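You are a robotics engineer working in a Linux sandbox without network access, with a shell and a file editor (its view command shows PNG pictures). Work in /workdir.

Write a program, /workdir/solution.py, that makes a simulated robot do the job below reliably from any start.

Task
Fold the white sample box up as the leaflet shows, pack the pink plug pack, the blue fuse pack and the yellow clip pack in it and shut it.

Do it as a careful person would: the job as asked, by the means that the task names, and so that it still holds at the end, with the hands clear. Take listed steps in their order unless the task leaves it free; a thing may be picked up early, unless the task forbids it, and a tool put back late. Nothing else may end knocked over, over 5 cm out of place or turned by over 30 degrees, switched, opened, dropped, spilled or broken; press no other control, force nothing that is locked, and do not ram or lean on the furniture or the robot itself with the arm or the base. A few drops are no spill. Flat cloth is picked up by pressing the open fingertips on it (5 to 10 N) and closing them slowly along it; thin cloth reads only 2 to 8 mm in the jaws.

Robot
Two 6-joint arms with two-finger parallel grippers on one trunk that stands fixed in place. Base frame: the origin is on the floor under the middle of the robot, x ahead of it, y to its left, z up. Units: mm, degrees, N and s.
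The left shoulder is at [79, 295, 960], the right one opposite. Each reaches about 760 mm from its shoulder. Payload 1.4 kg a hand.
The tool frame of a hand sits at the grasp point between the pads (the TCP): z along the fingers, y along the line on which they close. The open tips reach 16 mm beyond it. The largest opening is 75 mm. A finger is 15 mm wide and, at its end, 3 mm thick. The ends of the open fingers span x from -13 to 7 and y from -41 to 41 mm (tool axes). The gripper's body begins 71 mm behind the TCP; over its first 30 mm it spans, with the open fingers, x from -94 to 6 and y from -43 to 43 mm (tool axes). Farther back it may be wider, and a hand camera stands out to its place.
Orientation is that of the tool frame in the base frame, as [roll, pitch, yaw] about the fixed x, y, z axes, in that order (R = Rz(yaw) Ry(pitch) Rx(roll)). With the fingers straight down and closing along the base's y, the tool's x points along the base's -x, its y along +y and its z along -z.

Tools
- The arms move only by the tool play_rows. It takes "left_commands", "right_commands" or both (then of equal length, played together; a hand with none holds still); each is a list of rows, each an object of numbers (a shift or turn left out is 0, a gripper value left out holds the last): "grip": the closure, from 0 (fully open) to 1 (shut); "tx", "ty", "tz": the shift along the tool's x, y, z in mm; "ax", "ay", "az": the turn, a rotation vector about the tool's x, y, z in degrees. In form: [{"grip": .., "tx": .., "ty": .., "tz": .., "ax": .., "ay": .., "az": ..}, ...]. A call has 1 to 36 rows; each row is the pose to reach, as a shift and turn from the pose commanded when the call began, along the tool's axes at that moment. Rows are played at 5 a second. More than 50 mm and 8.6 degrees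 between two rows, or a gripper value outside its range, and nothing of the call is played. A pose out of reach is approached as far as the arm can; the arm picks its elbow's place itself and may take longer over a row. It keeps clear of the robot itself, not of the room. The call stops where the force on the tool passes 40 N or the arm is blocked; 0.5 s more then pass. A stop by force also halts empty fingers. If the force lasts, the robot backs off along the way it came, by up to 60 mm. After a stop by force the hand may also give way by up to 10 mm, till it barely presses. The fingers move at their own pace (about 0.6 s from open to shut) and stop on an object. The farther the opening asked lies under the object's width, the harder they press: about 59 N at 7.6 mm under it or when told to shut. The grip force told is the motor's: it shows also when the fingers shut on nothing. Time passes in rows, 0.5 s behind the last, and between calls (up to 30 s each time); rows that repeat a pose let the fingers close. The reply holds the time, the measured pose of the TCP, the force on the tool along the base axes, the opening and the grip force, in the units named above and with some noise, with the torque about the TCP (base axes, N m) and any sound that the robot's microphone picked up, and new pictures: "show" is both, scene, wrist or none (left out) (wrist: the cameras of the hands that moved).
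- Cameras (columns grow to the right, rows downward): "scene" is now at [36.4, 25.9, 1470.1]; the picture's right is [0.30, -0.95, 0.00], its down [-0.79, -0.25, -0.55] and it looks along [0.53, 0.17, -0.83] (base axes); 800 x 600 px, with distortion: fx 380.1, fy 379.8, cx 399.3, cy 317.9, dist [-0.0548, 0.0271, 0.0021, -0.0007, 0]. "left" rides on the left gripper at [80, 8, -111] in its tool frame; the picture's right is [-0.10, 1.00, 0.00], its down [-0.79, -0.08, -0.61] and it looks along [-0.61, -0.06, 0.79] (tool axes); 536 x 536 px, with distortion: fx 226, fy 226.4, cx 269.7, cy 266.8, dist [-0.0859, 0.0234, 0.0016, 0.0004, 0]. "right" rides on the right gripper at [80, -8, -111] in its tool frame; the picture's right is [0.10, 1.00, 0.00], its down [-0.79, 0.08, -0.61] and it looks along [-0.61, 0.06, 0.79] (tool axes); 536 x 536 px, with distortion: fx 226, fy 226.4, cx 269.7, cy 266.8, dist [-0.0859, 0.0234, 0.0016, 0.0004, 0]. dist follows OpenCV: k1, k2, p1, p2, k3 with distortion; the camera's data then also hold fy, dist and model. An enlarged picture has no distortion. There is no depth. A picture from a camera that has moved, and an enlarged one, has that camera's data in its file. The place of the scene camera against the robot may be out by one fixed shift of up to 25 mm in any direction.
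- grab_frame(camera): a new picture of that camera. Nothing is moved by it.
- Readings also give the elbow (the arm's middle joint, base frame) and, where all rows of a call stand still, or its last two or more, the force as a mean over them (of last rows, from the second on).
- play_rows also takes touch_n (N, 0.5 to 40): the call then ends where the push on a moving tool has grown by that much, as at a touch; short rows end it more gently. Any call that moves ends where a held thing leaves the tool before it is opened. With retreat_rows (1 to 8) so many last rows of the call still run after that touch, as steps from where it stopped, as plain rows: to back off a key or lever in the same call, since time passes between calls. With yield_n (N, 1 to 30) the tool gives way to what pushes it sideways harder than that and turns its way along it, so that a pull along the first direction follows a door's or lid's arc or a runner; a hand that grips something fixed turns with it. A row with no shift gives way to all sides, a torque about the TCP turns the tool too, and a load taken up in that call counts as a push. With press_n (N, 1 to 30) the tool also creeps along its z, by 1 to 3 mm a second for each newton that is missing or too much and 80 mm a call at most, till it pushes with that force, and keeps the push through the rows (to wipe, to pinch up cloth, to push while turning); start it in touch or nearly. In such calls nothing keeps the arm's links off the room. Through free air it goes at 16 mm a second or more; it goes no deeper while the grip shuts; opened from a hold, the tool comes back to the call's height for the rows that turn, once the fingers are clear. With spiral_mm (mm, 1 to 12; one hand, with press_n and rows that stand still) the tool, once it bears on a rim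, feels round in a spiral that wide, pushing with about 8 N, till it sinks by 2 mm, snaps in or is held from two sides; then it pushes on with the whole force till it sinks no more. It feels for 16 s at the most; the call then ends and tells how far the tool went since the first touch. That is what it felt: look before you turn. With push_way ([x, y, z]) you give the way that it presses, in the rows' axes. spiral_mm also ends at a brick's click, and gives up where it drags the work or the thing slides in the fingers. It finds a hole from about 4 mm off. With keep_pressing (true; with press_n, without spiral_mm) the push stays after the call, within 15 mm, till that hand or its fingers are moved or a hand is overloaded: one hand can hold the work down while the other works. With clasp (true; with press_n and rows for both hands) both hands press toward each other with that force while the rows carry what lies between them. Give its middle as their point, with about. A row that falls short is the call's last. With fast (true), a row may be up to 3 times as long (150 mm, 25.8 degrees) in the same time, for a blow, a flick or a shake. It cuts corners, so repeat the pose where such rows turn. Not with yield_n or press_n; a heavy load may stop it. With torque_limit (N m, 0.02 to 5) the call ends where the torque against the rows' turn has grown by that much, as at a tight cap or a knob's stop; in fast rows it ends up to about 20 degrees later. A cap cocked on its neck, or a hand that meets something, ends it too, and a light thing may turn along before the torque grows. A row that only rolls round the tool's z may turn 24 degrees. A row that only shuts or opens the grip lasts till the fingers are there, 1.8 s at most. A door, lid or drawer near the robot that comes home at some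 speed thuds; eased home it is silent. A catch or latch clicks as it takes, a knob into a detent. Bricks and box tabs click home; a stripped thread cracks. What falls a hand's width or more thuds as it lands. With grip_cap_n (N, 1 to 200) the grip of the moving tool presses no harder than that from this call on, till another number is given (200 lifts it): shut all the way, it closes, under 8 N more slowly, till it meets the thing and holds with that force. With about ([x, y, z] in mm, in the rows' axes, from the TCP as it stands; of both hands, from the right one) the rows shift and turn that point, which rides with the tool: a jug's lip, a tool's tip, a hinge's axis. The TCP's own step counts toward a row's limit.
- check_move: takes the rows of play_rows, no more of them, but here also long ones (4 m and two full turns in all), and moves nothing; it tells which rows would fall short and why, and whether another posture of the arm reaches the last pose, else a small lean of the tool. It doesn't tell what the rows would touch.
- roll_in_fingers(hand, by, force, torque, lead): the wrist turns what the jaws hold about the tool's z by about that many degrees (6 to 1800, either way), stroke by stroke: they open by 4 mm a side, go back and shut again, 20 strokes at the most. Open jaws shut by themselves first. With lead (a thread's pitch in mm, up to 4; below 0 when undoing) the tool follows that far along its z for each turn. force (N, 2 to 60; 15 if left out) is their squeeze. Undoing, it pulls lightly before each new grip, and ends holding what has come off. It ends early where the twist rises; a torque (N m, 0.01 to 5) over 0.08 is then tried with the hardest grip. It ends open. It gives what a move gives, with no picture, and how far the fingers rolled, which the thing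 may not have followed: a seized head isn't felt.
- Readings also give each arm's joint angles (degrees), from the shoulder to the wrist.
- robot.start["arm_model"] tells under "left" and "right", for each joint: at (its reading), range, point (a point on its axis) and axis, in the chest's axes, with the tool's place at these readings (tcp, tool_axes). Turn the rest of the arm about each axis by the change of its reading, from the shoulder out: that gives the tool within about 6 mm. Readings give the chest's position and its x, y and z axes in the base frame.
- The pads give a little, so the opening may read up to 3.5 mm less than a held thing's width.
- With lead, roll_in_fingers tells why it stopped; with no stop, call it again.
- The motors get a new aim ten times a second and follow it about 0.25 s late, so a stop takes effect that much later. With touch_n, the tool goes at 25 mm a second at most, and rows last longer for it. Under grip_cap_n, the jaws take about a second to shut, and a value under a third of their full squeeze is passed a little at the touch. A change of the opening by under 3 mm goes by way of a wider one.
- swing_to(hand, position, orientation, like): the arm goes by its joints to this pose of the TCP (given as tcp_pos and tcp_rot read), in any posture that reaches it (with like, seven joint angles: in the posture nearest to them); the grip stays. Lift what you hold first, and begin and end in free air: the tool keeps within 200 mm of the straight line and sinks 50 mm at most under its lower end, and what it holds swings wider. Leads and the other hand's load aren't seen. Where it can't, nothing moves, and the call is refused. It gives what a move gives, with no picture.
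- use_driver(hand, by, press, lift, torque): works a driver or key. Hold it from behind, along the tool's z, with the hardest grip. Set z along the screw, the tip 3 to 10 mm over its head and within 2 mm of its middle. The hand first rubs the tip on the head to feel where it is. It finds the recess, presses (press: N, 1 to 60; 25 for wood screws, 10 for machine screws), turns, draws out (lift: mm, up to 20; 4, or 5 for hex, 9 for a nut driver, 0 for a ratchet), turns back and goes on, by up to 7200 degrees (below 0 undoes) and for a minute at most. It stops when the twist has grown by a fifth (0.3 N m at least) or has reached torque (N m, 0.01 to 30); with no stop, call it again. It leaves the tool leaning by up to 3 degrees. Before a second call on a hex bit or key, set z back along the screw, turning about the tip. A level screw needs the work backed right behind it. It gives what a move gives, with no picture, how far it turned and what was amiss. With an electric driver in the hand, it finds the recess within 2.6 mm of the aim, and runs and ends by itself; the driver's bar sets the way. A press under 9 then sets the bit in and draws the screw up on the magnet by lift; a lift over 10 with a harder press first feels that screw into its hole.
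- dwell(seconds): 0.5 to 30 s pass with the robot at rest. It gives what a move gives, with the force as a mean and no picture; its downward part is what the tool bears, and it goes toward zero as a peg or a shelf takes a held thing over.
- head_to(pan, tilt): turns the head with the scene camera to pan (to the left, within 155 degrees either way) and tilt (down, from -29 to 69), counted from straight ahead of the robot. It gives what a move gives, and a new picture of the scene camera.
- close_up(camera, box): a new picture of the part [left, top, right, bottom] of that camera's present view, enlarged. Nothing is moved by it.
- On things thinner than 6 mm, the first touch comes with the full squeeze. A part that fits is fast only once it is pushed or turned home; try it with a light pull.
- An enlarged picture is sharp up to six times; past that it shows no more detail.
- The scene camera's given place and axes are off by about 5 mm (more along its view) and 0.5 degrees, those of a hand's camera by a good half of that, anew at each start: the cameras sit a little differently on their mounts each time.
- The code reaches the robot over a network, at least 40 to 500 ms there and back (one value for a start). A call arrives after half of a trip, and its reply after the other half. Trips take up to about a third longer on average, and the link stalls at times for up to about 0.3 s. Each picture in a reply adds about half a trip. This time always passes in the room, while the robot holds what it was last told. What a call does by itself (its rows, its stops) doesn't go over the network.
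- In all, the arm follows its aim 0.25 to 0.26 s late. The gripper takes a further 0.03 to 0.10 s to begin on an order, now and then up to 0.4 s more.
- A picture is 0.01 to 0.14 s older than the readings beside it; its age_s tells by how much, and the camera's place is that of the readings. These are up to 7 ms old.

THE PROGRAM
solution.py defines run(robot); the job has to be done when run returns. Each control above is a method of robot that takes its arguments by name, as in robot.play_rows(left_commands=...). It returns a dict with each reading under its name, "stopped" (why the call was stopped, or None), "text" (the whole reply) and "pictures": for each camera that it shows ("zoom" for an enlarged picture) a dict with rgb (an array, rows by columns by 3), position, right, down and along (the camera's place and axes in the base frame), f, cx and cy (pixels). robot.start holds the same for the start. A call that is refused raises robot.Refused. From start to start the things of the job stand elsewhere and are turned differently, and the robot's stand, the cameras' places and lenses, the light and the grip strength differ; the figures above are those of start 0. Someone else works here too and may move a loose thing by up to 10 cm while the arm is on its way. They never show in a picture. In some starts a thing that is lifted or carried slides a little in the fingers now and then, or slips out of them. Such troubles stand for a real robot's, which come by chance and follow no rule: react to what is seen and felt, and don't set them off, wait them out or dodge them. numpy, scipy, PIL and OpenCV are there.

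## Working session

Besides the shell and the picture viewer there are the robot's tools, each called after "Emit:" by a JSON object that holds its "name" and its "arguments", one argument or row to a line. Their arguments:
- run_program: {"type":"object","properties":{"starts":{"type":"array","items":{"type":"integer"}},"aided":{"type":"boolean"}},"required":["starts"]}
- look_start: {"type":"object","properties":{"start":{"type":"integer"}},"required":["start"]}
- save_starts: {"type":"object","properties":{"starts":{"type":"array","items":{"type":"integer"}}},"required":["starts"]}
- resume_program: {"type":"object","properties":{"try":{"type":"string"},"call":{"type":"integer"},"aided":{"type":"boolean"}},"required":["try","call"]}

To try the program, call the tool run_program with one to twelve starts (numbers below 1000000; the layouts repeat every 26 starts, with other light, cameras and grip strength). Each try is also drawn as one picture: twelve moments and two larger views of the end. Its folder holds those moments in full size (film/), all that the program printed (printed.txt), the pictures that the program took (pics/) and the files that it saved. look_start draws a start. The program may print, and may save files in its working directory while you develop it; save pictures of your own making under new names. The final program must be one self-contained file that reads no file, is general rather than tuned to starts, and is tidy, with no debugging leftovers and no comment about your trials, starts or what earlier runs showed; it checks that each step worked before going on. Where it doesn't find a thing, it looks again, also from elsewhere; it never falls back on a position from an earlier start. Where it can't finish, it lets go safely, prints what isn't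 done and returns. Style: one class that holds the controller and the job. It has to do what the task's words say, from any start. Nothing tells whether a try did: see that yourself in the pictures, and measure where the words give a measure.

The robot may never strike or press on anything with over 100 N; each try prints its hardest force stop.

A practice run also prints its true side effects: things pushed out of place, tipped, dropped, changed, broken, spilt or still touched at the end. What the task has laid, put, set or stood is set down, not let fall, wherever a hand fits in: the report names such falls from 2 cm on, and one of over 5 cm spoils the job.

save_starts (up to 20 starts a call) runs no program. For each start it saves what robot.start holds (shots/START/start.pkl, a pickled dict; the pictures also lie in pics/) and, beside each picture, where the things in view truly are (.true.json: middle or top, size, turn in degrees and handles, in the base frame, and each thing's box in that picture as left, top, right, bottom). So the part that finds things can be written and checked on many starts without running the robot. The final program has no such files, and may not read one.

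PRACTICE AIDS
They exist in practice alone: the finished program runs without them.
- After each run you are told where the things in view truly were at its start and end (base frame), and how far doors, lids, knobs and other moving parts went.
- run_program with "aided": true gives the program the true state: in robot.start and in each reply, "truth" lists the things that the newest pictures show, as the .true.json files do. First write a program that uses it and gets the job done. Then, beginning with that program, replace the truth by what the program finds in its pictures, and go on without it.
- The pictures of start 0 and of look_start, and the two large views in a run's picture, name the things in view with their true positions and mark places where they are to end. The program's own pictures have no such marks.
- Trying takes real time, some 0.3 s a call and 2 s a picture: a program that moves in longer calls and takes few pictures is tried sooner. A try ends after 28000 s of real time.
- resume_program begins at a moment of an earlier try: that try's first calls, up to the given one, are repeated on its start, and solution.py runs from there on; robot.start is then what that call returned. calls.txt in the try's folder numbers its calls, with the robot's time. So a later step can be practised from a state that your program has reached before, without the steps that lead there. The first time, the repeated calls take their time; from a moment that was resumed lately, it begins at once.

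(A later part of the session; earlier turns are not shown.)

```bash
cd /workdir; cat src/25_look* src/80_job* src/90_dev*
```

```text
    # ---------------------------------------------------------------- seeing the box as it is folded

    @staticmethod
    @cache
    def slab(name):
        """The planes that bound a panel, and which of them are white: all but the cut edges."""
        planes = np.insert(borders(PANELS[name][3]), 2, 0, 1)
        creases = [(*p[1], 0, 1) for n, p in PANELS.items() if name in (n, p[0])]
        white = abs(planes @ np.transpose(creases)).min(1) < 0.1
        return np.vstack([planes, (0, 0, 1, -CARD), (0, 0, -1, 0)]), np.r_[white, True, True]

    def shade(self, eye, points, frames):
        """What the rays from an eye through some points meet first: cut edge, background, steep or level face."""
        rays, nearest, shades = points - eye, np.full(len(points), np.inf), np.full(len(points), BACKGROUND)
        for name, frame in frames.items():
            planes, white = self.slab(name)
            planes = planes @ inv(frame)
            rate = planes[:, :3] @ rays.T + 1e-9
            far = -(planes @ [*eye, 1])[:, None] / rate
            enter = np.where(rate < 0, far, -np.inf)
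            hit = enter.max(0) < np.minimum(np.where(rate > 0, far, np.inf).min(0), nearest)
            kinds = np.where(white, np.where(planes[:, 2] > 0.75, LEVEL, STEEP), CUT)
            nearest[hit], shades[hit] = enter.max(0)[hit], kinds[enter[:, hit].argmax(0)]
        return shades

    def box_edges(self, view, span, angles=None, names=PANELS):
        """Pairs of points some pixels to the light and to the dark side of the edges in view, and which surely show."""
        picture, camera = view
        eye, pairs = apply(inv(self.box), camera[:3, 3]), []
        frames = {n: self.panel_pose(n, angles) for n in PANELS}
        for name, height in product(names, (0, CARD)):
            points, normals = self.rim_points(tuple(PANELS[name][3]), 2.5 + span / 2)
            points, along = apply(frames[name], points + [0, 0, height]), np.cross([0, 0, 1], normals) @ frames[name][:3, :3].T
            across = unit(np.cross(along, points - eye)) * norm(points - eye, axis=1)[:, None] * span / picture["f"]
            pairs.append(np.stack([points + across, points - across], 1))
        pairs = np.vstack(pairs)
        pixels = self.project(picture, camera, apply(self.box, pairs[:, 0]))
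        seen = ((pixels > 0) & (pixels < picture["rgb"].shape[1::-1])).all(1) & ~self.behind_own_hand(picture, pixels)
        pairs = pairs[seen]
        close = 0.52 * pairs + 0.48 * pairs[:, ::-1]
        shades = self.shade(eye, np.reshape([pairs, close], (-1, 3)), frames).reshape(2, -1, 2)
        pairs, (light, dark) = np.vstack([pairs, pairs[:, ::-1]]), np.hstack([shades, shades[..., ::-1]]).T
        edge = (light.min(1) >= STEEP) & (dark.max(1) <= BACKGROUND)
        return pairs[edge], (light - dark).min(1)[edge] > 1

    @staticmethod
    def balanced(picture):
        """A picture's colours, with the white card at 1."""
        rgb = np.asarray(picture["rgb"], np.float32)
        return rgb / rgb[rgb.min(2) >= np.percentile(rgb.min(2), 94)].mean(0)

    def agreement(self, view, span, pairs):
        """From -1 to 1, how clearly a picture is light at the first and dark at the second point of each pair."""
        picture, camera = view
        if span not in picture:
            colours = self.balanced(picture)
            grey = np.maximum(1.8 * colours.min(2) - 0.8 * colours.max(2), 0)
            picture[span] = np.log(cv2.GaussianBlur(grey, (0, 0), 0.2 + span / 3) + 0.3)
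        levels = self.sample(picture[span], self.project(picture, inv(self.box) @ camera, pairs))
        return np.tanh((levels[..., 0] - levels[..., 1]) / 0.4)

    def fit_box(self, view, reach, names=PANELS, spans=(8, 4, 2, 1.5, 1.5)):
        """The shift of the box on the table, within some reach, that suits a picture best, and how well it suits."""
        best, step = np.zeros(3), min(reach, 6.0)
        for span in spans:
            pairs, sure = self.box_edges(view, span, names=names)
            pairs = pairs[sure][::1 + int(reach / 40)]
            if len(pairs) < 10:
                return pose(), 0.0
            places = step * np.arange(-int(reach / step), int(reach / step) + 1)
            tries = best + [[(x, y, a) for x, y in product(places, places)] for a in places[abs(places) < 100]]
            shifts = pose(tries * [1, 1, 0], turn("z", 0.4 * tries[..., 2]))
            scores = np.array([self.agreement(view, span, moved_by(s[:, None], pairs)).mean(1) for s in shifts])
            k = np.unravel_index((scores - 0.015 * np.log1p(norm(tries, axis=-1))).argmax(), scores.shape)
            best, reach, step = tries[k], step, step / 2.2
        return shifts[k], scores[k]

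    def evidence(self, views, span, angles=None, names=PANELS):
        """How much some pictures speak for each point on the edges of some panels, and how much of an edge it stands for."""
        parts = []
        for view in views:
            pairs, sure = self.box_edges(view, span, angles, names)
            pixels, seen = self.project(*view, apply(self.box, pairs)), self.agreement(view, span, pairs) - 0.3
            marks = np.c_[pixels.mean(1), 8 * unit(pixels[:, 0] - pixels[:, 1])]
            crowd = np.maximum(1 - cdist(marks, marks) / 10, 0).sum(1)
            parts.append([np.where(seen > 0, seen, np.maximum(seen, -0.4) * np.where(sure, 2.2, 0.5)), 1 / crowd])
        return np.hstack(parts)

    def fit_angles(self, views, span, choices):
        """Set some panels to those of some angles that suit some pictures best."""
        def merit(angles):
            return np.dot(*self.evidence(views, span, angles)) - 0.02 * sum(abs(a - self.angle[n]) for n, a in angles.items())

        self.angle.update(max((dict(zip(choices, angles)) for angles in product(*choices.values())), key=merit))

    @staticmethod
    def rides_on(name, panels):
        return name is not None and (name in panels or BoxJob.rides_on(PANELS[name][0], panels))

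    def spot_box(self, camera, names, reach=24):
        """How well the box is seen within some reach of its place, how far it seems shifted, and that enlarged view."""
        view = self.enlarge(np.vstack([apply(self.box, self.box_points()) + c * (reach, reach, 0) for c in CORNERS]), camera)
        shift, score = self.fit_box(view, reach, names)
        return score, shift, view

    def find_box(self, names):
        """Find the box by some of its panels: at its place, else around it, else from elsewhere; a close view of it."""
        for camera in ("scene", "left"):
            score, shift, view = self.spot_box(camera, names)
            if score < 0.66:
                wider, far_shift, _ = self.spot_box(camera, names, 132)
                if wider > max(score, 0.4) and apart(shift, far_shift) > 8:
                    self.box = self.box @ far_shift
                    score, shift, view = self.spot_box(camera, names)
            if score > 0.4:
                self.box = self.box @ shift
                return view
        raise Stuck("the box was lost from sight")

    def read_angles(self, views, panel, *carrier):
        """See how far a panel is folded, and maybe one that it rides on: first one by one, and if in doubt together."""
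        def refine(name, reach):
            self.fit_angles(views, 2.5, {name: np.arange(-6, 127, 3) if reach is None else self.angle[name] + np.r_[-reach:reach + 1:3]})
            self.fit_angles(views, 1.5, {name: self.angle[name] + np.linspace(-3, 3, 9)})

        for name, reach in [(n, 21) for n in carrier] + [(panel, None)] + [(n, 6) for c in carrier for n in (c, panel)]:
            refine(name, reach)
        if carrier and self.clearness(views, [panel, *carrier]) < 0.25:
            self.fit_angles(views, 3, {n: np.arange(0, 105, 4) for n in (panel, *carrier)})
            for name in (*carrier, panel):
                refine(name, 3)

    def clearness(self, views, panels):
        """How clearly some pictures show the edges of some panels, and of those that ride on them."""
        names = [n for n in PANELS if self.rides_on(n, panels)]
        seen, lengths = self.evidence(views, 2.5, names=names)
        return seen @ lengths / (lengths.sum() + 3)

    def look(self, *panels):
        """Park the hands, and see where the box is and, from two sides, how far some of its panels are folded.

        The other raised panels may have crept a little, so they are read anew as well.
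        """
        self.clear_hands()
        steady = [n for n in PANELS if not self.rides_on(n, panels)]
        views = [self.find_box(steady)]
        if panels:
            score, shift, (picture, camera) = self.spot_box("left", steady)
            views += [(picture, self.box @ inv(self.box @ shift) @ camera)] * int(score > 0.5)
            self.read_angles(views, *panels)
            for name in steady:
                if self.angle[name] > 30:
                    self.fit_angles(views, 2, {name: self.angle[name] + np.r_[-8:9:2]})

    def approach(self, hand, goal, opening):
        """Travel to a pose at the box, and make sure that nobody has moved the box meanwhile."""
        self.travel(hand, goal, opening)
        shift, score = self.fit_box(self.hand_view(hand), 3, spans=(3, 2, 1.5))
        if score < 0.5 or apart(goal, shift @ goal) > 6:
            before = self.box
            self.look()
            if apart(before, self.box) > 3:
                raise Astray("the box has moved")
            self.travel(hand, goal, opening)

    def attempt(self, act, panels):
        """Act as far as it goes, and look at some panels."""
        try:
            act()
        except (Astray, self.robot.Refused) as why:
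            print("Broke an attempt off:", why)
        self.look(*panels)

    def repeat(self, act, panels, done, tries, failure):
        """Make attempts till a step is done."""
        setbacks = 0
        for _ in range(tries):
            if done():
                return
            self.setbacks, before = setbacks, dict(self.angle)
            self.attempt(act, panels)
            setbacks += not panels or self.angle[panels[0]] < before[panels[0]] + 6
        if failure and not done():
            raise Stuck(failure)

    def whims(self, count):
        """Numbers to add to the merits of some plans, so that another plan is chosen after a setback."""
        return np.random.default_rng(self.setbacks).uniform(0, 5 * self.setbacks, count)

    # ---------------------------------------------------------------- the job

    def get_ready(self):
        for hand in HANDS:
            self.swing(hand, PARKED[hand])
        self.find_blank()
        self.find_leaflet()
        self.find_packs(list(PACKS))
        self.survey_table()
        for hand in HANDS:
            self.repeat(lambda: self.calibrate(hand), [], lambda: self.calibrated(hand), 3,
                        "the %s hand's camera did not see the box" % hand)

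    def fold_sides(self):
        self.bend("near side", 142, 12, 74)
        self.bend("far side", 142, 12, 74, "far front ear", "front")

    def fold_ears(self):
        for ear in ("far back ear", "near back ear", "far front ear", "near front ear"):
            self.fold_ear(ear, "far front ear", "front")
        for side in ("far side", "near side"):
            self.right_side(side)

    def fold_lid_edges(self):
        self.bend("near wing", 160, 8, 84, "flap", "far wing", "lid")
        self.bend("far wing", 160, 8, 84, "flap", "lid")
        self.bend("flap", 104, 2, 50, "lid")

    def run(self):
        steps = [("finding the box and the packs", self.get_ready), ("folding the sides up", self.fold_sides),
                 ("folding the ears in", self.fold_ears), ("locking the front wall", self.fold_front),
                 ("folding the lid's wings and flap", self.fold_lid_edges), ("packing", self.pack_box),
                 ("shutting the box", self.shut_box)]
        while steps:
            try:
                steps[0][1]()
            except (Stuck, self.robot.Refused) as why:
                self.clear_hands()
                print("Stopped: %s. Not done: %s." % (why, ", ".join(name for name, _ in steps)))
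                return
            steps.pop(0)
        print("The box is folded, packed and shut.")
import pickle, base64, time
np.set_printoptions(precision=1,suppress=True,linewidth=200)
TN={'':'floor','front wall':'front','wall top':'rim','inner wall':'inner','back wall':'back','lid':'lid','lid flap':'flap'}
for a,b in (('left','near'),('right','far')):
    TN.update({a+' side':b+' side',a+' front ear':b+' front ear',a+' back ear':b+' back ear',a+' lid wing':b+' wing'})
def short(n): return ''.join(w[0] for w in n.split()).upper() if ' ' in n else n
class Spy:
    def __init__(s,r,n=0): s.r=r; s.n=n; s.start=r.start; s.Refused=r.Refused; s.truth={}; s.fresh={}; s.log=open('log.txt','w'); s.calls=[]
    def __getattr__(s,k):
        f=getattr(s.r,k)
        def g(**kw):
            s.n+=1
            r=f(**kw)
            for t in r.get('truth') or []:
                n=t['name']
                if n.startswith('white sample box') and n[17:] in TN: n=TN[n[17:]]
                s.truth[n]=t
            if r.get('truth'): s.fresh={TN.get(t['name'][17:]):t for t in r['truth'] if t['name'].startswith('white sample box')}
            odd=[l for l in r['text'].split('\n') if not l.startswith(('left_','right_','clock','chest','head')) and 'joints allow' not in l and 'stops so far' not in l and 'an f, cx' not in l]
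            print(s.n,k,r.get('clock'),[ (np.array(r[h+'_wrist_force']).tolist(),r[h+'_gripper_width']) for h in HANDS if h+'_wrist_force' in r],odd,r.get('stopped') or '',file=s.log,flush=True)
            for c,p in (r.get('pictures') or {}).items(): p['call']=s.n
            return r
        return g
class Dev(BoxJob):
    verbose=False; cheat=True; t0=time.time(); c0=time.process_time()
    shown=['front','rim','inner','near front ear','far front ear','near side','far side']
    def __init__(s,robot,state=None):
        s.aided=robot.start.get('truth') is not None
        if state:
            s.__dict__.update(pickle.loads(base64.b64decode(state))); s.robot=Spy(robot,s.ncall); s.reading=s.saved_reading
            if 'scene' in s.__dict__: s.lens={**OLD_LENS,'scene':s.__dict__.pop('scene')}
            for k,v in dict(set_down=set(),clicks=0,setbacks=0,unsure=set(),holder=None,leaflet=pose([170,0,0]),packs={}).items(): s.__dict__.setdefault(k,v)
            for c,p in s.lens.items(): p['rgb']=np.zeros((600,800,3) if c=='scene' else (536,536,3),np.uint8)
            s.aided=True
        else: super().__init__(Spy(robot))
    def state(s):
        d={k:v for k,v in s.__dict__.items() if k not in('robot','reading','verbose','cheat','shown','views') and not callable(v)}
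        d['saved_reading']={k:v for k,v in s.reading.items() if k not in('pictures','truth','text','arm_model')}; d['ncall']=s.robot.n
        d['lens']={c:{k:v for k,v in p.items() if k!='rgb' and isinstance(k,str)} for c,p in s.lens.items()}
        return d
    def keep(s):
        with open('states.pkl','ab') as f: pickle.dump((s.robot.n,pickle.dumps(s.state())),f)
    def move(s,*a,**k):
        r=super().move(*a,**k); s.keep()
        if s.verbose: s.trace(a[0])
        return r
    def say(s,*a): print('#',*a,file=s.robot.log,flush=True)
    def trace(s,h):
        if DRY: return
        f={}
        if s.aided and s.verbose>1: s.robot.grab_frame(camera=h); f=s.robot.fresh
        s.say(s.robot.n,'   ',h[0],s.tip(h),'F',s.force(h).round(),'w%.0f'%s.reading[h+'_gripper_width'],' '.join(f"{short(n)}={f[n]['now']:.0f}" for n in s.shown if n in f),'tilt %s'%f['floor']['tilt'] if f.get('floor',{}).get('tilt',0)>1 else '')
    def true_box(s):
        f=s.robot.fresh; ang={**s.angle,**{n:t['now'] for n,t in f.items() if n and 'now' in t}}
        names=[n for n in f if n and 'centre' in f[n] and 'wing' not in n and n!='inner']
        if len(names)<3: return None
        mid=lambda n:(np.min(PANELS[n][3],0)+np.max(PANELS[n][3],0))/2
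        a=np.array([apply(s.panel_pose(n,ang),[*mid(n),1.5]) for n in names])[:,:2]; b=np.array([f[n]['centre'] for n in names])[:,:2]
        za=(a-a.mean(0))@[1,1j]; zb=(b-b.mean(0))@[1,1j]; yaw=np.degrees(np.angle((zb*za.conj()).sum())); R=turn('z',yaw)
        return pose([*(b.mean(0)-R[:2,:2]@a.mean(0)),750],R)
    def spot_box(s,camera,*a):
        r=super().spot_box(camera,*a); s.views.append((camera,(r[2][0].get('call'),r[2][1],inv(s.box0)@s.box@r[1],round(float(r[0]),2)))); return r
    def read_angles(s,views,*panels):
        if DRY:
            n=panels[0]
            s.clicks+=2*(s.angle['front']>80)
            if len(panels)==1 or ' ear' in n: s.angle[n]=min({'rim':10,'flap':58}.get(n,90),s.angle[n]+(45 if ' ear' not in n else 90))
        else: super().read_angles(views,*panels); s.clear=s.clearness(views,panels)
    clear=0
    def look(s,*panels):
        s.verbose=False; s.clear_hands(); s.views=[]; s.box0=s.box; before=pickle.dumps(s.state()); T={}; note=''
        try: super().look(*panels)
        finally:
            if s.aided and not DRY and panels:
                s.robot.grab_frame(camera='scene'); T={n:t['now'] for n,t in s.robot.fresh.items() if n and 'now' in t}
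                if 'rim' in T and 'inner' in T: note='(%.0f+%.0f)'%(T['rim'],T['inner'])*('rim' in panels); T['rim']=(T['rim']+T['inner'])/2
                else: T.pop('rim',0)
                T.pop('inner',0)
            with open('looks.pkl','ab') as f: pickle.dump(dict(n=s.robot.n,state=before,panels=panels,views=s.views,truth=T,got=dict(s.angle)),f)
        s.say(s.robot.n,'LOOK t%.0f/%.0f/%.0f'%(s.reading['clock'],time.time()-s.t0,time.process_time()-s.c0),*[v and v[3] for _,v in s.views],'c%.2f'%s.clear*bool(panels),to_step(s.box)[[0,1,5]],' '.join(f'{short(n)}={a:.0f}'+(f'/{T[n]:.0f}' if n in T else '') for n,a in s.angle.items() if n in panels or abs(a-T.get(n,a))>6),note)
        for n in panels:
            if s.cheat and abs(s.angle[n]-T.get(n,s.angle[n]))>9: s.say('  MISREAD',n); s.angle[n]=T[n]
        s.keep()
    def fit_box(s,view,reach,*a,**k):
        s.score=1
        if DRY: return pose(),1
        r=super().fit_box(view,reach,*a,**k); s.score=r[1]
        if view[0].get('on hand'): s.say(s.robot.n,'  glance %.2f'%r[1],to_step(r[0])[[0,1,5]])
        return r
    def fit_arm(s,h):
        r=super().fit_arm(h); n=len(s.sightings[h])
        if n>4: s.say(s.robot.n,'  cal',h,n,h in s.tip_rays,s.joint_error[h],'res',r[:6*n].reshape(-1,6).std(0),'sag',s.sag[h])
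        return r
    def calibrated(s,h): return h in s.sighted_at if DRY else super().calibrated(h)
    def find_blank(s):
        if DRY: s.table=pose([458.36,42.52,750],turn('z',-4.73)); s.arm_base={h:inv(s.table) for h in HANDS}; s.scene_base=inv(s.table)
        else: super().find_blank()
        s.say('began',int(s.t0-BUILT),'table',to_step(s.table)[[0,1,2,5]])
    def spot_pack(s,view,name,within=np.inf,most_miss=2.4):
        if DRY and name in s.packs: return True
        r=super().spot_pack(view,name,within,most_miss)
        s.say(s.robot.n,'  pack',name[:4],within if within<99 else '',r and (to_step(inv(s.box)@s.packs[name][0])[[0,1,5]],s.packs[name][1])); return r
    def slide_box(s,shift): s.say('  slide',to_step(shift)[[0,1,5]]); super().slide_box(shift)
    def plan_pinch(s,*a):
        top,way=super().plan_pinch(*a); s.say('  pinch',a[0],top,way and (way[0],way[1][:2,3],way[2:]),'inset %.0f'%a[1]); return top,way
    def straddle_way(s,*a):
        w=super().straddle_way(*a); s.say('  way',*a,w[3]); return w
    def attempt(s,act,panels):
        if LIMIT*60<time.time()-BUILT<4*3600: raise Stuck('wall clock limit')
        def told():
            try: act()
            except (Astray,s.robot.Refused) as e: s.say(s.robot.n,'  ASTRAY',type(e).__name__,str(e)[:200]); raise
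        super().attempt(told,panels)
    def follow(s,way,rows,**k):
        s.say('  follow',way[0],np.array(rows[-1][:6])); s.verbose=2
        if DRY and rows[-1]==TIP_BOX[-1]: s.robot.r.block=8
        try: super().follow(way,rows,**k)
        finally: s.verbose=False
    def press_ears(s,ears,*a):
        s.say('  press',len(ears)); s.verbose=2*(len(ears)>1)
        try: super().press_ears(ears,*a)
        finally: s.verbose=False
    def carry(s,name,hand,grasp,width,goal):
        s.say('  carry',name,hand,width,'lean %.0f'%np.degrees(np.arccos(-grasp[2,2])),to_step(goal)[[0,1,5]]); s.verbose=1
        if DRY: s.robot.r.block=width
        super().carry(name,hand,grasp,width,goal)
        if DRY: s.robot.r.block=0
    def fit_angles(s,*a):
        if not DRY: super().fit_angles(*a)
    def fold_front(s):
        try: super().fold_front()
        except Stuck as e: s.say('FRONT FAILED',e); print('FRONT FAILED'); s.look('rim','front'); s.shut_box=lambda:None
    def stow(s,*a):
        try: super().stow(*a)
        except Stuck as e: s.say('PACK FAILED',e); print('PACK FAILED')
    def bend(s,n,*a):
        try: super().bend(n,*a)
        except Stuck as e:
            if 'side' in n or 'rim' in n: raise
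            s.say('BEND FAILED',e); print('BEND FAILED',n)
    def close_lid(s):
        s.shown=['back','lid','flap','near wing','far wing']; super().close_lid()
    def snap(s,tag,c=(0,40,0),r=170):
        p,_=s.enlarge(apply(s.box,np.array(c)+np.array([[r*.7,0,0],[-r*.7,0,0],[0,r,0],[0,-r,0]])))
        cv2.imwrite(f'snap_{s.robot.n:03d}_{tag}.jpg',p['rgb'][...,::-1])
DRY=False
OLD_LENS={'left': {'f': 226.0, 'cx': 269.7, 'cy': 266.8, 'fy': 226.4, 'dist': np.array([-0.0859,  0.0234,  0.0016,  0.0004,  0.    ])}, 'right': {'f': 226.0, 'cx': 269.7, 'cy': 266.8, 'fy': 226.4, 'dist': np.array([-0.0859,  0.0234,  0.0016,  0.0004,  0.    ])}}
```

```bash
cd /workdir; cat src/10_arm*; cat tr sq b
```

```text
    # ---------------------------------------------------------------- the arms

    def read_pose(self, hand):
        roll, pitch, yaw = self.reading[hand + "_tcp_rot"]
        return pose(self.reading[hand + "_tcp_pos"], turn("z", yaw) @ turn("y", pitch) @ turn("x", roll))

    def forward(self, hand, joints):
        """The tool's pose in the base frame at these joint angles."""
        q = np.radians(joints)
        upper, fore, wrist = q[..., 1], q[..., 1] + q[..., 2] - np.radians(ELBOW_BEND), q[..., 1:4].sum(-1)
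        out = SHOULDER_OUT + UPPER_ARM * np.sin(upper) + FOREARM * np.sin(fore) + WRIST_LINK * np.sin(wrist)
        up = UPPER_ARM * np.cos(upper) + FOREARM * np.cos(fore) + WRIST_LINK * np.cos(wrist)
        rotation = (turn("z", joints[..., 0]) @ turn("y", np.degrees(wrist)) @ turn("x", joints[..., 4])
                    @ turn("z", joints[..., 5]))
        centre = self.shoulder[hand] + np.stack([out * np.cos(q[..., 0]), out * np.sin(q[..., 0]), up], -1)
        return pose(centre + rotation @ WRIST_TO_TCP, rotation)

    def inverse(self, hand, poses):
        """The joint angles for poses in the base frame; out of reach, the elbow leaves its range."""
        x, z = poses[..., :3, 0], poses[..., :3, 2]
        centre = poses[..., :3, 3] - poses[..., :3, :3] @ WRIST_TO_TCP - self.shoulder[hand]
        swing = np.arctan2(centre[..., 1], centre[..., 0])
        radial = np.stack([np.cos(swing), np.sin(swing), 0 * swing], -1)
        across = np.cross([0, 0, 1], radial)
        wrist = np.arctan2((z * radial).sum(-1), z[..., 2]) % (2 * np.pi)
        lean = -np.arcsin(np.clip((z * across).sum(-1), -1, 1))
        unrolled = unit(np.cross(across, z))
        roll = np.arctan2((np.cross(unrolled, x) * z).sum(-1), (unrolled * x).sum(-1))
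        out = (centre * radial).sum(-1) - SHOULDER_OUT - WRIST_LINK * np.sin(wrist)
        up = centre[..., 2] - WRIST_LINK * np.cos(wrist)
        stretch = (out ** 2 + up ** 2 - UPPER_ARM ** 2 - FOREARM ** 2) / (2 * UPPER_ARM * FOREARM)
        bend = np.arccos(np.clip(stretch, -1, 1)) - np.arccosh(np.maximum(stretch, 1))
        upper = np.arctan2(out, up) - np.arctan2(FOREARM * np.sin(bend), UPPER_ARM + FOREARM * np.cos(bend))
        elbow = bend + np.radians(ELBOW_BEND)
        return np.degrees(np.stack([swing, upper, elbow, wrist - upper - elbow, lean, roll], -1))

    def true_pose(self, hand, read):
        """Where the tool truly is in the table frame when the motors read this pose."""
        return self.arm_base[hand] @ self.forward(hand, self.inverse(hand, read) + self.joint_error[hand])

    def joints_for(self, hand, poses):
        return self.inverse(hand, inv(self.arm_base[hand]) @ poses) - self.joint_error[hand]

    @staticmethod
    def within_range(joints, margin):
        """The nearest joint angles that the arm can take; an overstretched arm is drawn in along itself."""
        joints = joints + np.maximum(JOINT_LOW[2] + margin - joints[..., 2:3], 0) * [0, -0.49, 1, -0.51, 0, 0]
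        return np.clip(joints, JOINT_LOW + margin, JOINT_HIGH - margin)

    def where(self, hand):
        return self.true_pose(hand, self.read_pose(hand))

    def aim(self, hand):
        return self.arm_base[hand] @ self.forward(hand, self.aimed[hand] + self.joint_error[hand])

    def force(self, hand):
        """The force on the tool along the box's axes."""
        force = self.reading.get(hand + "_mean force") or self.reading[hand + "_wrist_force"]
        return (self.table @ self.box)[:3, :3].T @ force

    def pushing(self, hand, tools, forces, point_in_tool=(0, 0, TIP), most=MOST_GIVE):
        """The poses to ask for so that the soft arm stays at poses and pushes with forces, both in the box frame."""
        frame = inv(self.box) @ self.arm_base[hand]
        joints = self.inverse(hand, inv(frame) @ tools)
        nudged = frame @ self.forward(hand, joints[..., None, :] + np.vstack([np.zeros(6), np.eye(6)]) * 0.01)
        tips = nudged[..., :3, 3] + (nudged[..., :3, :3] * np.asarray(point_in_tool)[..., None, None, :]).sum(-1)
        levers = (tips[..., 1:, :] - tips[..., :1, :]) / 1000 / np.radians(0.01)
        turns = (levers * np.asarray(forces, float)[..., None, :]).sum(-1) / JOINT_STIFFNESS
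        give = 950 * norm((levers * turns[..., None]).sum(-2), axis=-1, keepdims=True)
        return frame @ self.forward(hand, joints + np.degrees(turns) / np.maximum(give / most, 1))

    @staticmethod
    def spread(start, poses, step, angle=7.0):
        """Poses along straight lines through the given ones, at most a row apart."""
        rows = []
        for goal in poses:
            whole = to_step(inv(start) @ goal)
            count = max(1, int(np.ceil(max(norm(whole[:3]) / step, norm(whole[3:]) / angle) - 0.05)))
            rows += list(start @ from_step(np.outer(np.arange(1, count + 1) / count, whole)))
            start = goal
        return rows

    def rows_for(self, hand, tools, step, openings):
        """The motor poses and grips of the rows that lead through poses in the box frame.

        The motors are asked for a little more than the aim, against sag and friction; the last aim and lead are
        returned too.
        """
        rows, grips, last, aimed, lead = [self.command[hand]], [], self.aim(hand), self.aimed[hand], self.lead[hand]
        for tool, width in zip(self.box @ np.array(tools), np.broadcast_to(openings, len(tools))):
            for joints in self.within_range(self.joints_for(hand, np.array(self.spread(last, [tool], step))), 0.5):
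                parts = 1 + int(abs(joints - aimed)[2] / np.interp(joints[2], (40, 80), ELBOW_STEPS))
                for change in [(joints - aimed) / parts] * parts:
                    aimed = aimed + change
                    lead = lead + (JOINT_LAG * np.sign(change) - self.sag[hand] - lead) * (1 - np.exp(-abs(change)))
                    rows += self.spread(rows[-1], [self.forward(hand, aimed + lead)], 47.0, 8.1)
            grips, last = grips + [1 - float(width) / FULL_OPENING] * (len(rows) - 1 - len(grips)), tool
        return rows[1:], grips, aimed, lead

    def move(self, hand, tools, step=30.0, opening=None, rest=0, **options):
        """Lead a hand through poses in the box frame, with one opening or one for each; False if it was stopped."""
        rows, grips, aimed, lead = self.rows_for(hand, list(tools) or [inv(self.box) @ self.aim(hand)], step,
                                                 self.opening[hand] if opening is None else opening)
        rows, grips = np.array(rows + rows[-1:] * rest), grips + grips[-1:] * rest
        self.opening[hand] = (1 - grips[-1]) * FULL_OPENING
        for first in range(0, len(rows), MOST_ROWS):
            steps = to_step(inv(self.command[hand]) @ rows[first:first + MOST_ROWS]).tolist()
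            commands = [dict(zip(("tx", "ty", "tz", "ax", "ay", "az"), s), grip=g) for s, g in zip(steps, grips[first:])]
            self.reading = self.robot.play_rows(**{hand + "_commands": commands}, **options)
            self.clicks += self.reading["text"].count("click")
            self.command[hand], self.aimed[hand], self.lead[hand] = rows[first:first + MOST_ROWS][-1], aimed, lead
            if self.reading["stopped"] or hand + " hand out of reach" in self.reading["text"]:
                self.commanded(hand, self.read_pose(hand))
                self.unsure.add(hand)
            if self.reading["stopped"]:
                return False
        return True

    def push(self, hand, *course, **options):
        """Move a hand, and break the attempt off if it is stopped."""
        if not self.move(hand, *course, **options):
            raise Astray("the %s hand was stopped" % hand)

    def wait(self, seconds):
        self.reading = self.robot.dwell(seconds=seconds)

    def commanded(self, hand, command):
        self.command[hand], self.lead[hand] = command, -self.sag[hand]
        self.aimed[hand] = self.inverse(hand, command) + self.sag[hand]

    def swing(self, hand, goal):
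        """Go by the joints to a pose in the base frame; False if the arm finds no way."""
        angles = Rotation.from_matrix(goal[:3, :3]).as_euler("xyz", degrees=True)
        try:
            self.reading = self.robot.swing_to(hand=hand, position=goal[:3, 3].tolist(), orientation=angles.tolist())
        except self.robot.Refused:
            return False
        self.commanded(hand, self.read_pose(hand) if self.reading["stopped"] else goal)
        self.unsure.discard(hand)
        return True

    def regain(self, hand):
        """After a stop it isn't known which pose the rows count from; set it anew, a little higher."""
        for _ in range(3):
            joints = self.within_range(self.inverse(hand, pose([0, 0, 10]) @ self.read_pose(hand)), 3)
            if self.swing(hand, self.forward(hand, joints)):
                return
            self.move(hand, [pose([0, 0, 30]) @ inv(self.box) @ self.where(hand)])

    def tip(self, hand):
        """Where the middle between a hand's fingertips is in the box frame."""
        return apply(inv(self.box) @ self.where(hand), (0, 0, TIP))

    def settle(self, hand, within):
        """In free air, learn how the arm sags, and make up for what the fingertips are still off their aim."""
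        for attempt in range(5):
            short = np.clip(self.aimed[hand] - self.inverse(hand, self.read_pose(hand)), -1, 1)
            off = norm(apply(inv(self.box) @ self.aim(hand), (0, 0, TIP)) - self.tip(hand))
            self.sag[hand] = self.sag[hand] - 0.25 * short * (attempt == 0 and hand not in self.unsure)
            if off < within:
                return
            if off > 20 or hand in self.unsure:
                raise Astray("the %s hand did not get to its place" % hand)
            self.lead[hand] = self.lead[hand] + 0.8 * short
            self.move(hand, [])
#!/bin/bash
grep '^#\|stopp\|block\|click\|thud' runs/$1/log.txt | awk -v a=$2 -v b=$3 '{n=($1=="#")?$2:$1; if (n+0>0) c=n+0; if (c>=a && c<=b) print}' | sed 's/^# //; s/\[ */[/g; s/  */ /g; s/\. / /g; s/\.\]/]/g' | cut -c1-${W:-170}
#!/bin/bash
sed 's/front=/f/; s/rim=/r/; s/inner=/i/; s/NFE=/E/; s/FFE=//; s/NS=/S/; s/FS=//; s/play_rows.*\[.\(stopped\|heard\)/\1/' | cut -c1-${1:-84} | paste - - | expand -t $((${1:-84}+2)) | sed 's/   */  | /'
#!/bin/sh
# ./b eN [run call] [grep]
cd /workdir; rm -rf /tmp/dry/*
if [ -n "$2" ] && [ "$2" != - ]; then
 d=$(ls -d runs/$2_*); f=/tmp/state.pkl; python3 -c "
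import pickle
g=open('$d/states.pkl','rb'); r=None
try:
    while True:
        k,s=pickle.load(g)
        if k==$3: r=s
except EOFError: open('$f','wb').write(r)
" || exit 1
 python3 build.py exp/$1.py $f
else python3 build.py exp/$1.py; fi && python3 dry.py $4
```

```bash
cd /workdir; for s in 0 2 4 6 7 9 10 12; do echo "start $s: $(grep -n 'way lid' runs/074_start$s/log.txt | head -2 | tr '\n' ' ')"; grep -B3 -m1 'way lid' runs/074_start$s/log.txt | cut -c1-200; done
```

```text
start 0: 844:#   way lid ('right', 'front', 1) 32 845:#   way lid ('left', 'back', -1) -28 
# 576 LOOK t1419/1548/193 0.57 0.0  [ -43.7 -119.7    2.4]  
577 close_up None [] [] 
# 577   pack yell  (array([ 25. ,   3.5, -92. ]), array([55, 40, 19]))
#   way lid ('right', 'front', 1) 32
start 2: 796:#   way lid ('right', 'front', 1) 12 797:#   way lid ('left', 'back', -1) -8 
# 532 LOOK t1138/1271/139 0.75  [ 0.4 -0.4  2.3]  
533 close_up None [] [] 
# 533   pack yell  (array([-41.5,   1.1,  89.9]), array([55, 40, 19]))
#   way lid ('right', 'front', 1) 12
start 4: 867:#   way lid ('right', 'front', 1) 32 868:#   way lid ('left', 'back', -1) -8 
# 571 LOOK t1391/1483/142 0.68  [-42.6 -11.8  -3.2]  
572 close_up None [] [] 
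# 572   pack yell  (array([29.9,  3.8, 88.1]), array([55, 40, 19]))
#   way lid ('right', 'front', 1) 32
start 6: 960:#   way lid ('right', 'front', 1) 28 961:#   way lid ('left', 'back', -1) -8 
# 642 LOOK t1350/1527/172 0.75  [ 15.1 -27.7  39.5]  
643 close_up None [] [] 
# 643   pack yell  (array([ 36.7,   4.7, -90.4]), array([55, 40, 19]))
#   way lid ('right', 'front', 1) 28
start 7: 770:#   way lid ('right', 'front', 1) 8 771:#   way lid ('left', 'back', -1) -8 
# 520 LOOK t1318/1411/172 0.79  [-27.5   4.6   0.5]  
521 close_up None [] [] 
# 521   pack yell  (array([-41.2,  -0.8, -90.3]), array([55, 40, 19]))
#   way lid ('right', 'front', 1) 8
start 9: 1189:#   way lid ('right', 'front', 1) 32 1190:#   way lid ('left', 'back', -1) -8 
# 798 LOOK t1862/1981/218 0.66 0.66  [-56.1 -55.   -2.6]  
799 close_up None [] [] 
# 799   pack yell  (array([32.7,  3.1, 92.1]), array([55, 40, 19]))
#   way lid ('right', 'front', 1) 32
start 10: 881:#   way lid ('right', 'front', 1) 8 882:#   way lid ('left', 'back', -1) -8 
# 579 LOOK t1283/1439/166 0.71  [-22.9 -11.2   6.5]  
580 close_up None [] [] 
# 580   pack yell  (array([ 33.8,   0.4, -90.1]), array([55, 40, 19]))
#   way lid ('right', 'front', 1) 8
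start 12: 820:#   way lid ('right', 'front', 1) 32 821:#   way lid ('left', 'back', -1) -8 
# 554 LOOK t1614/1664/198 0.79  [-35.4 -11.9  11.8]  
555 close_up None [] [] 
# 555   pack yell  (array([-39.5,   3.4, -90.7]), array([55, 40, 19]))
#   way lid ('right', 'front', 1) 32
```

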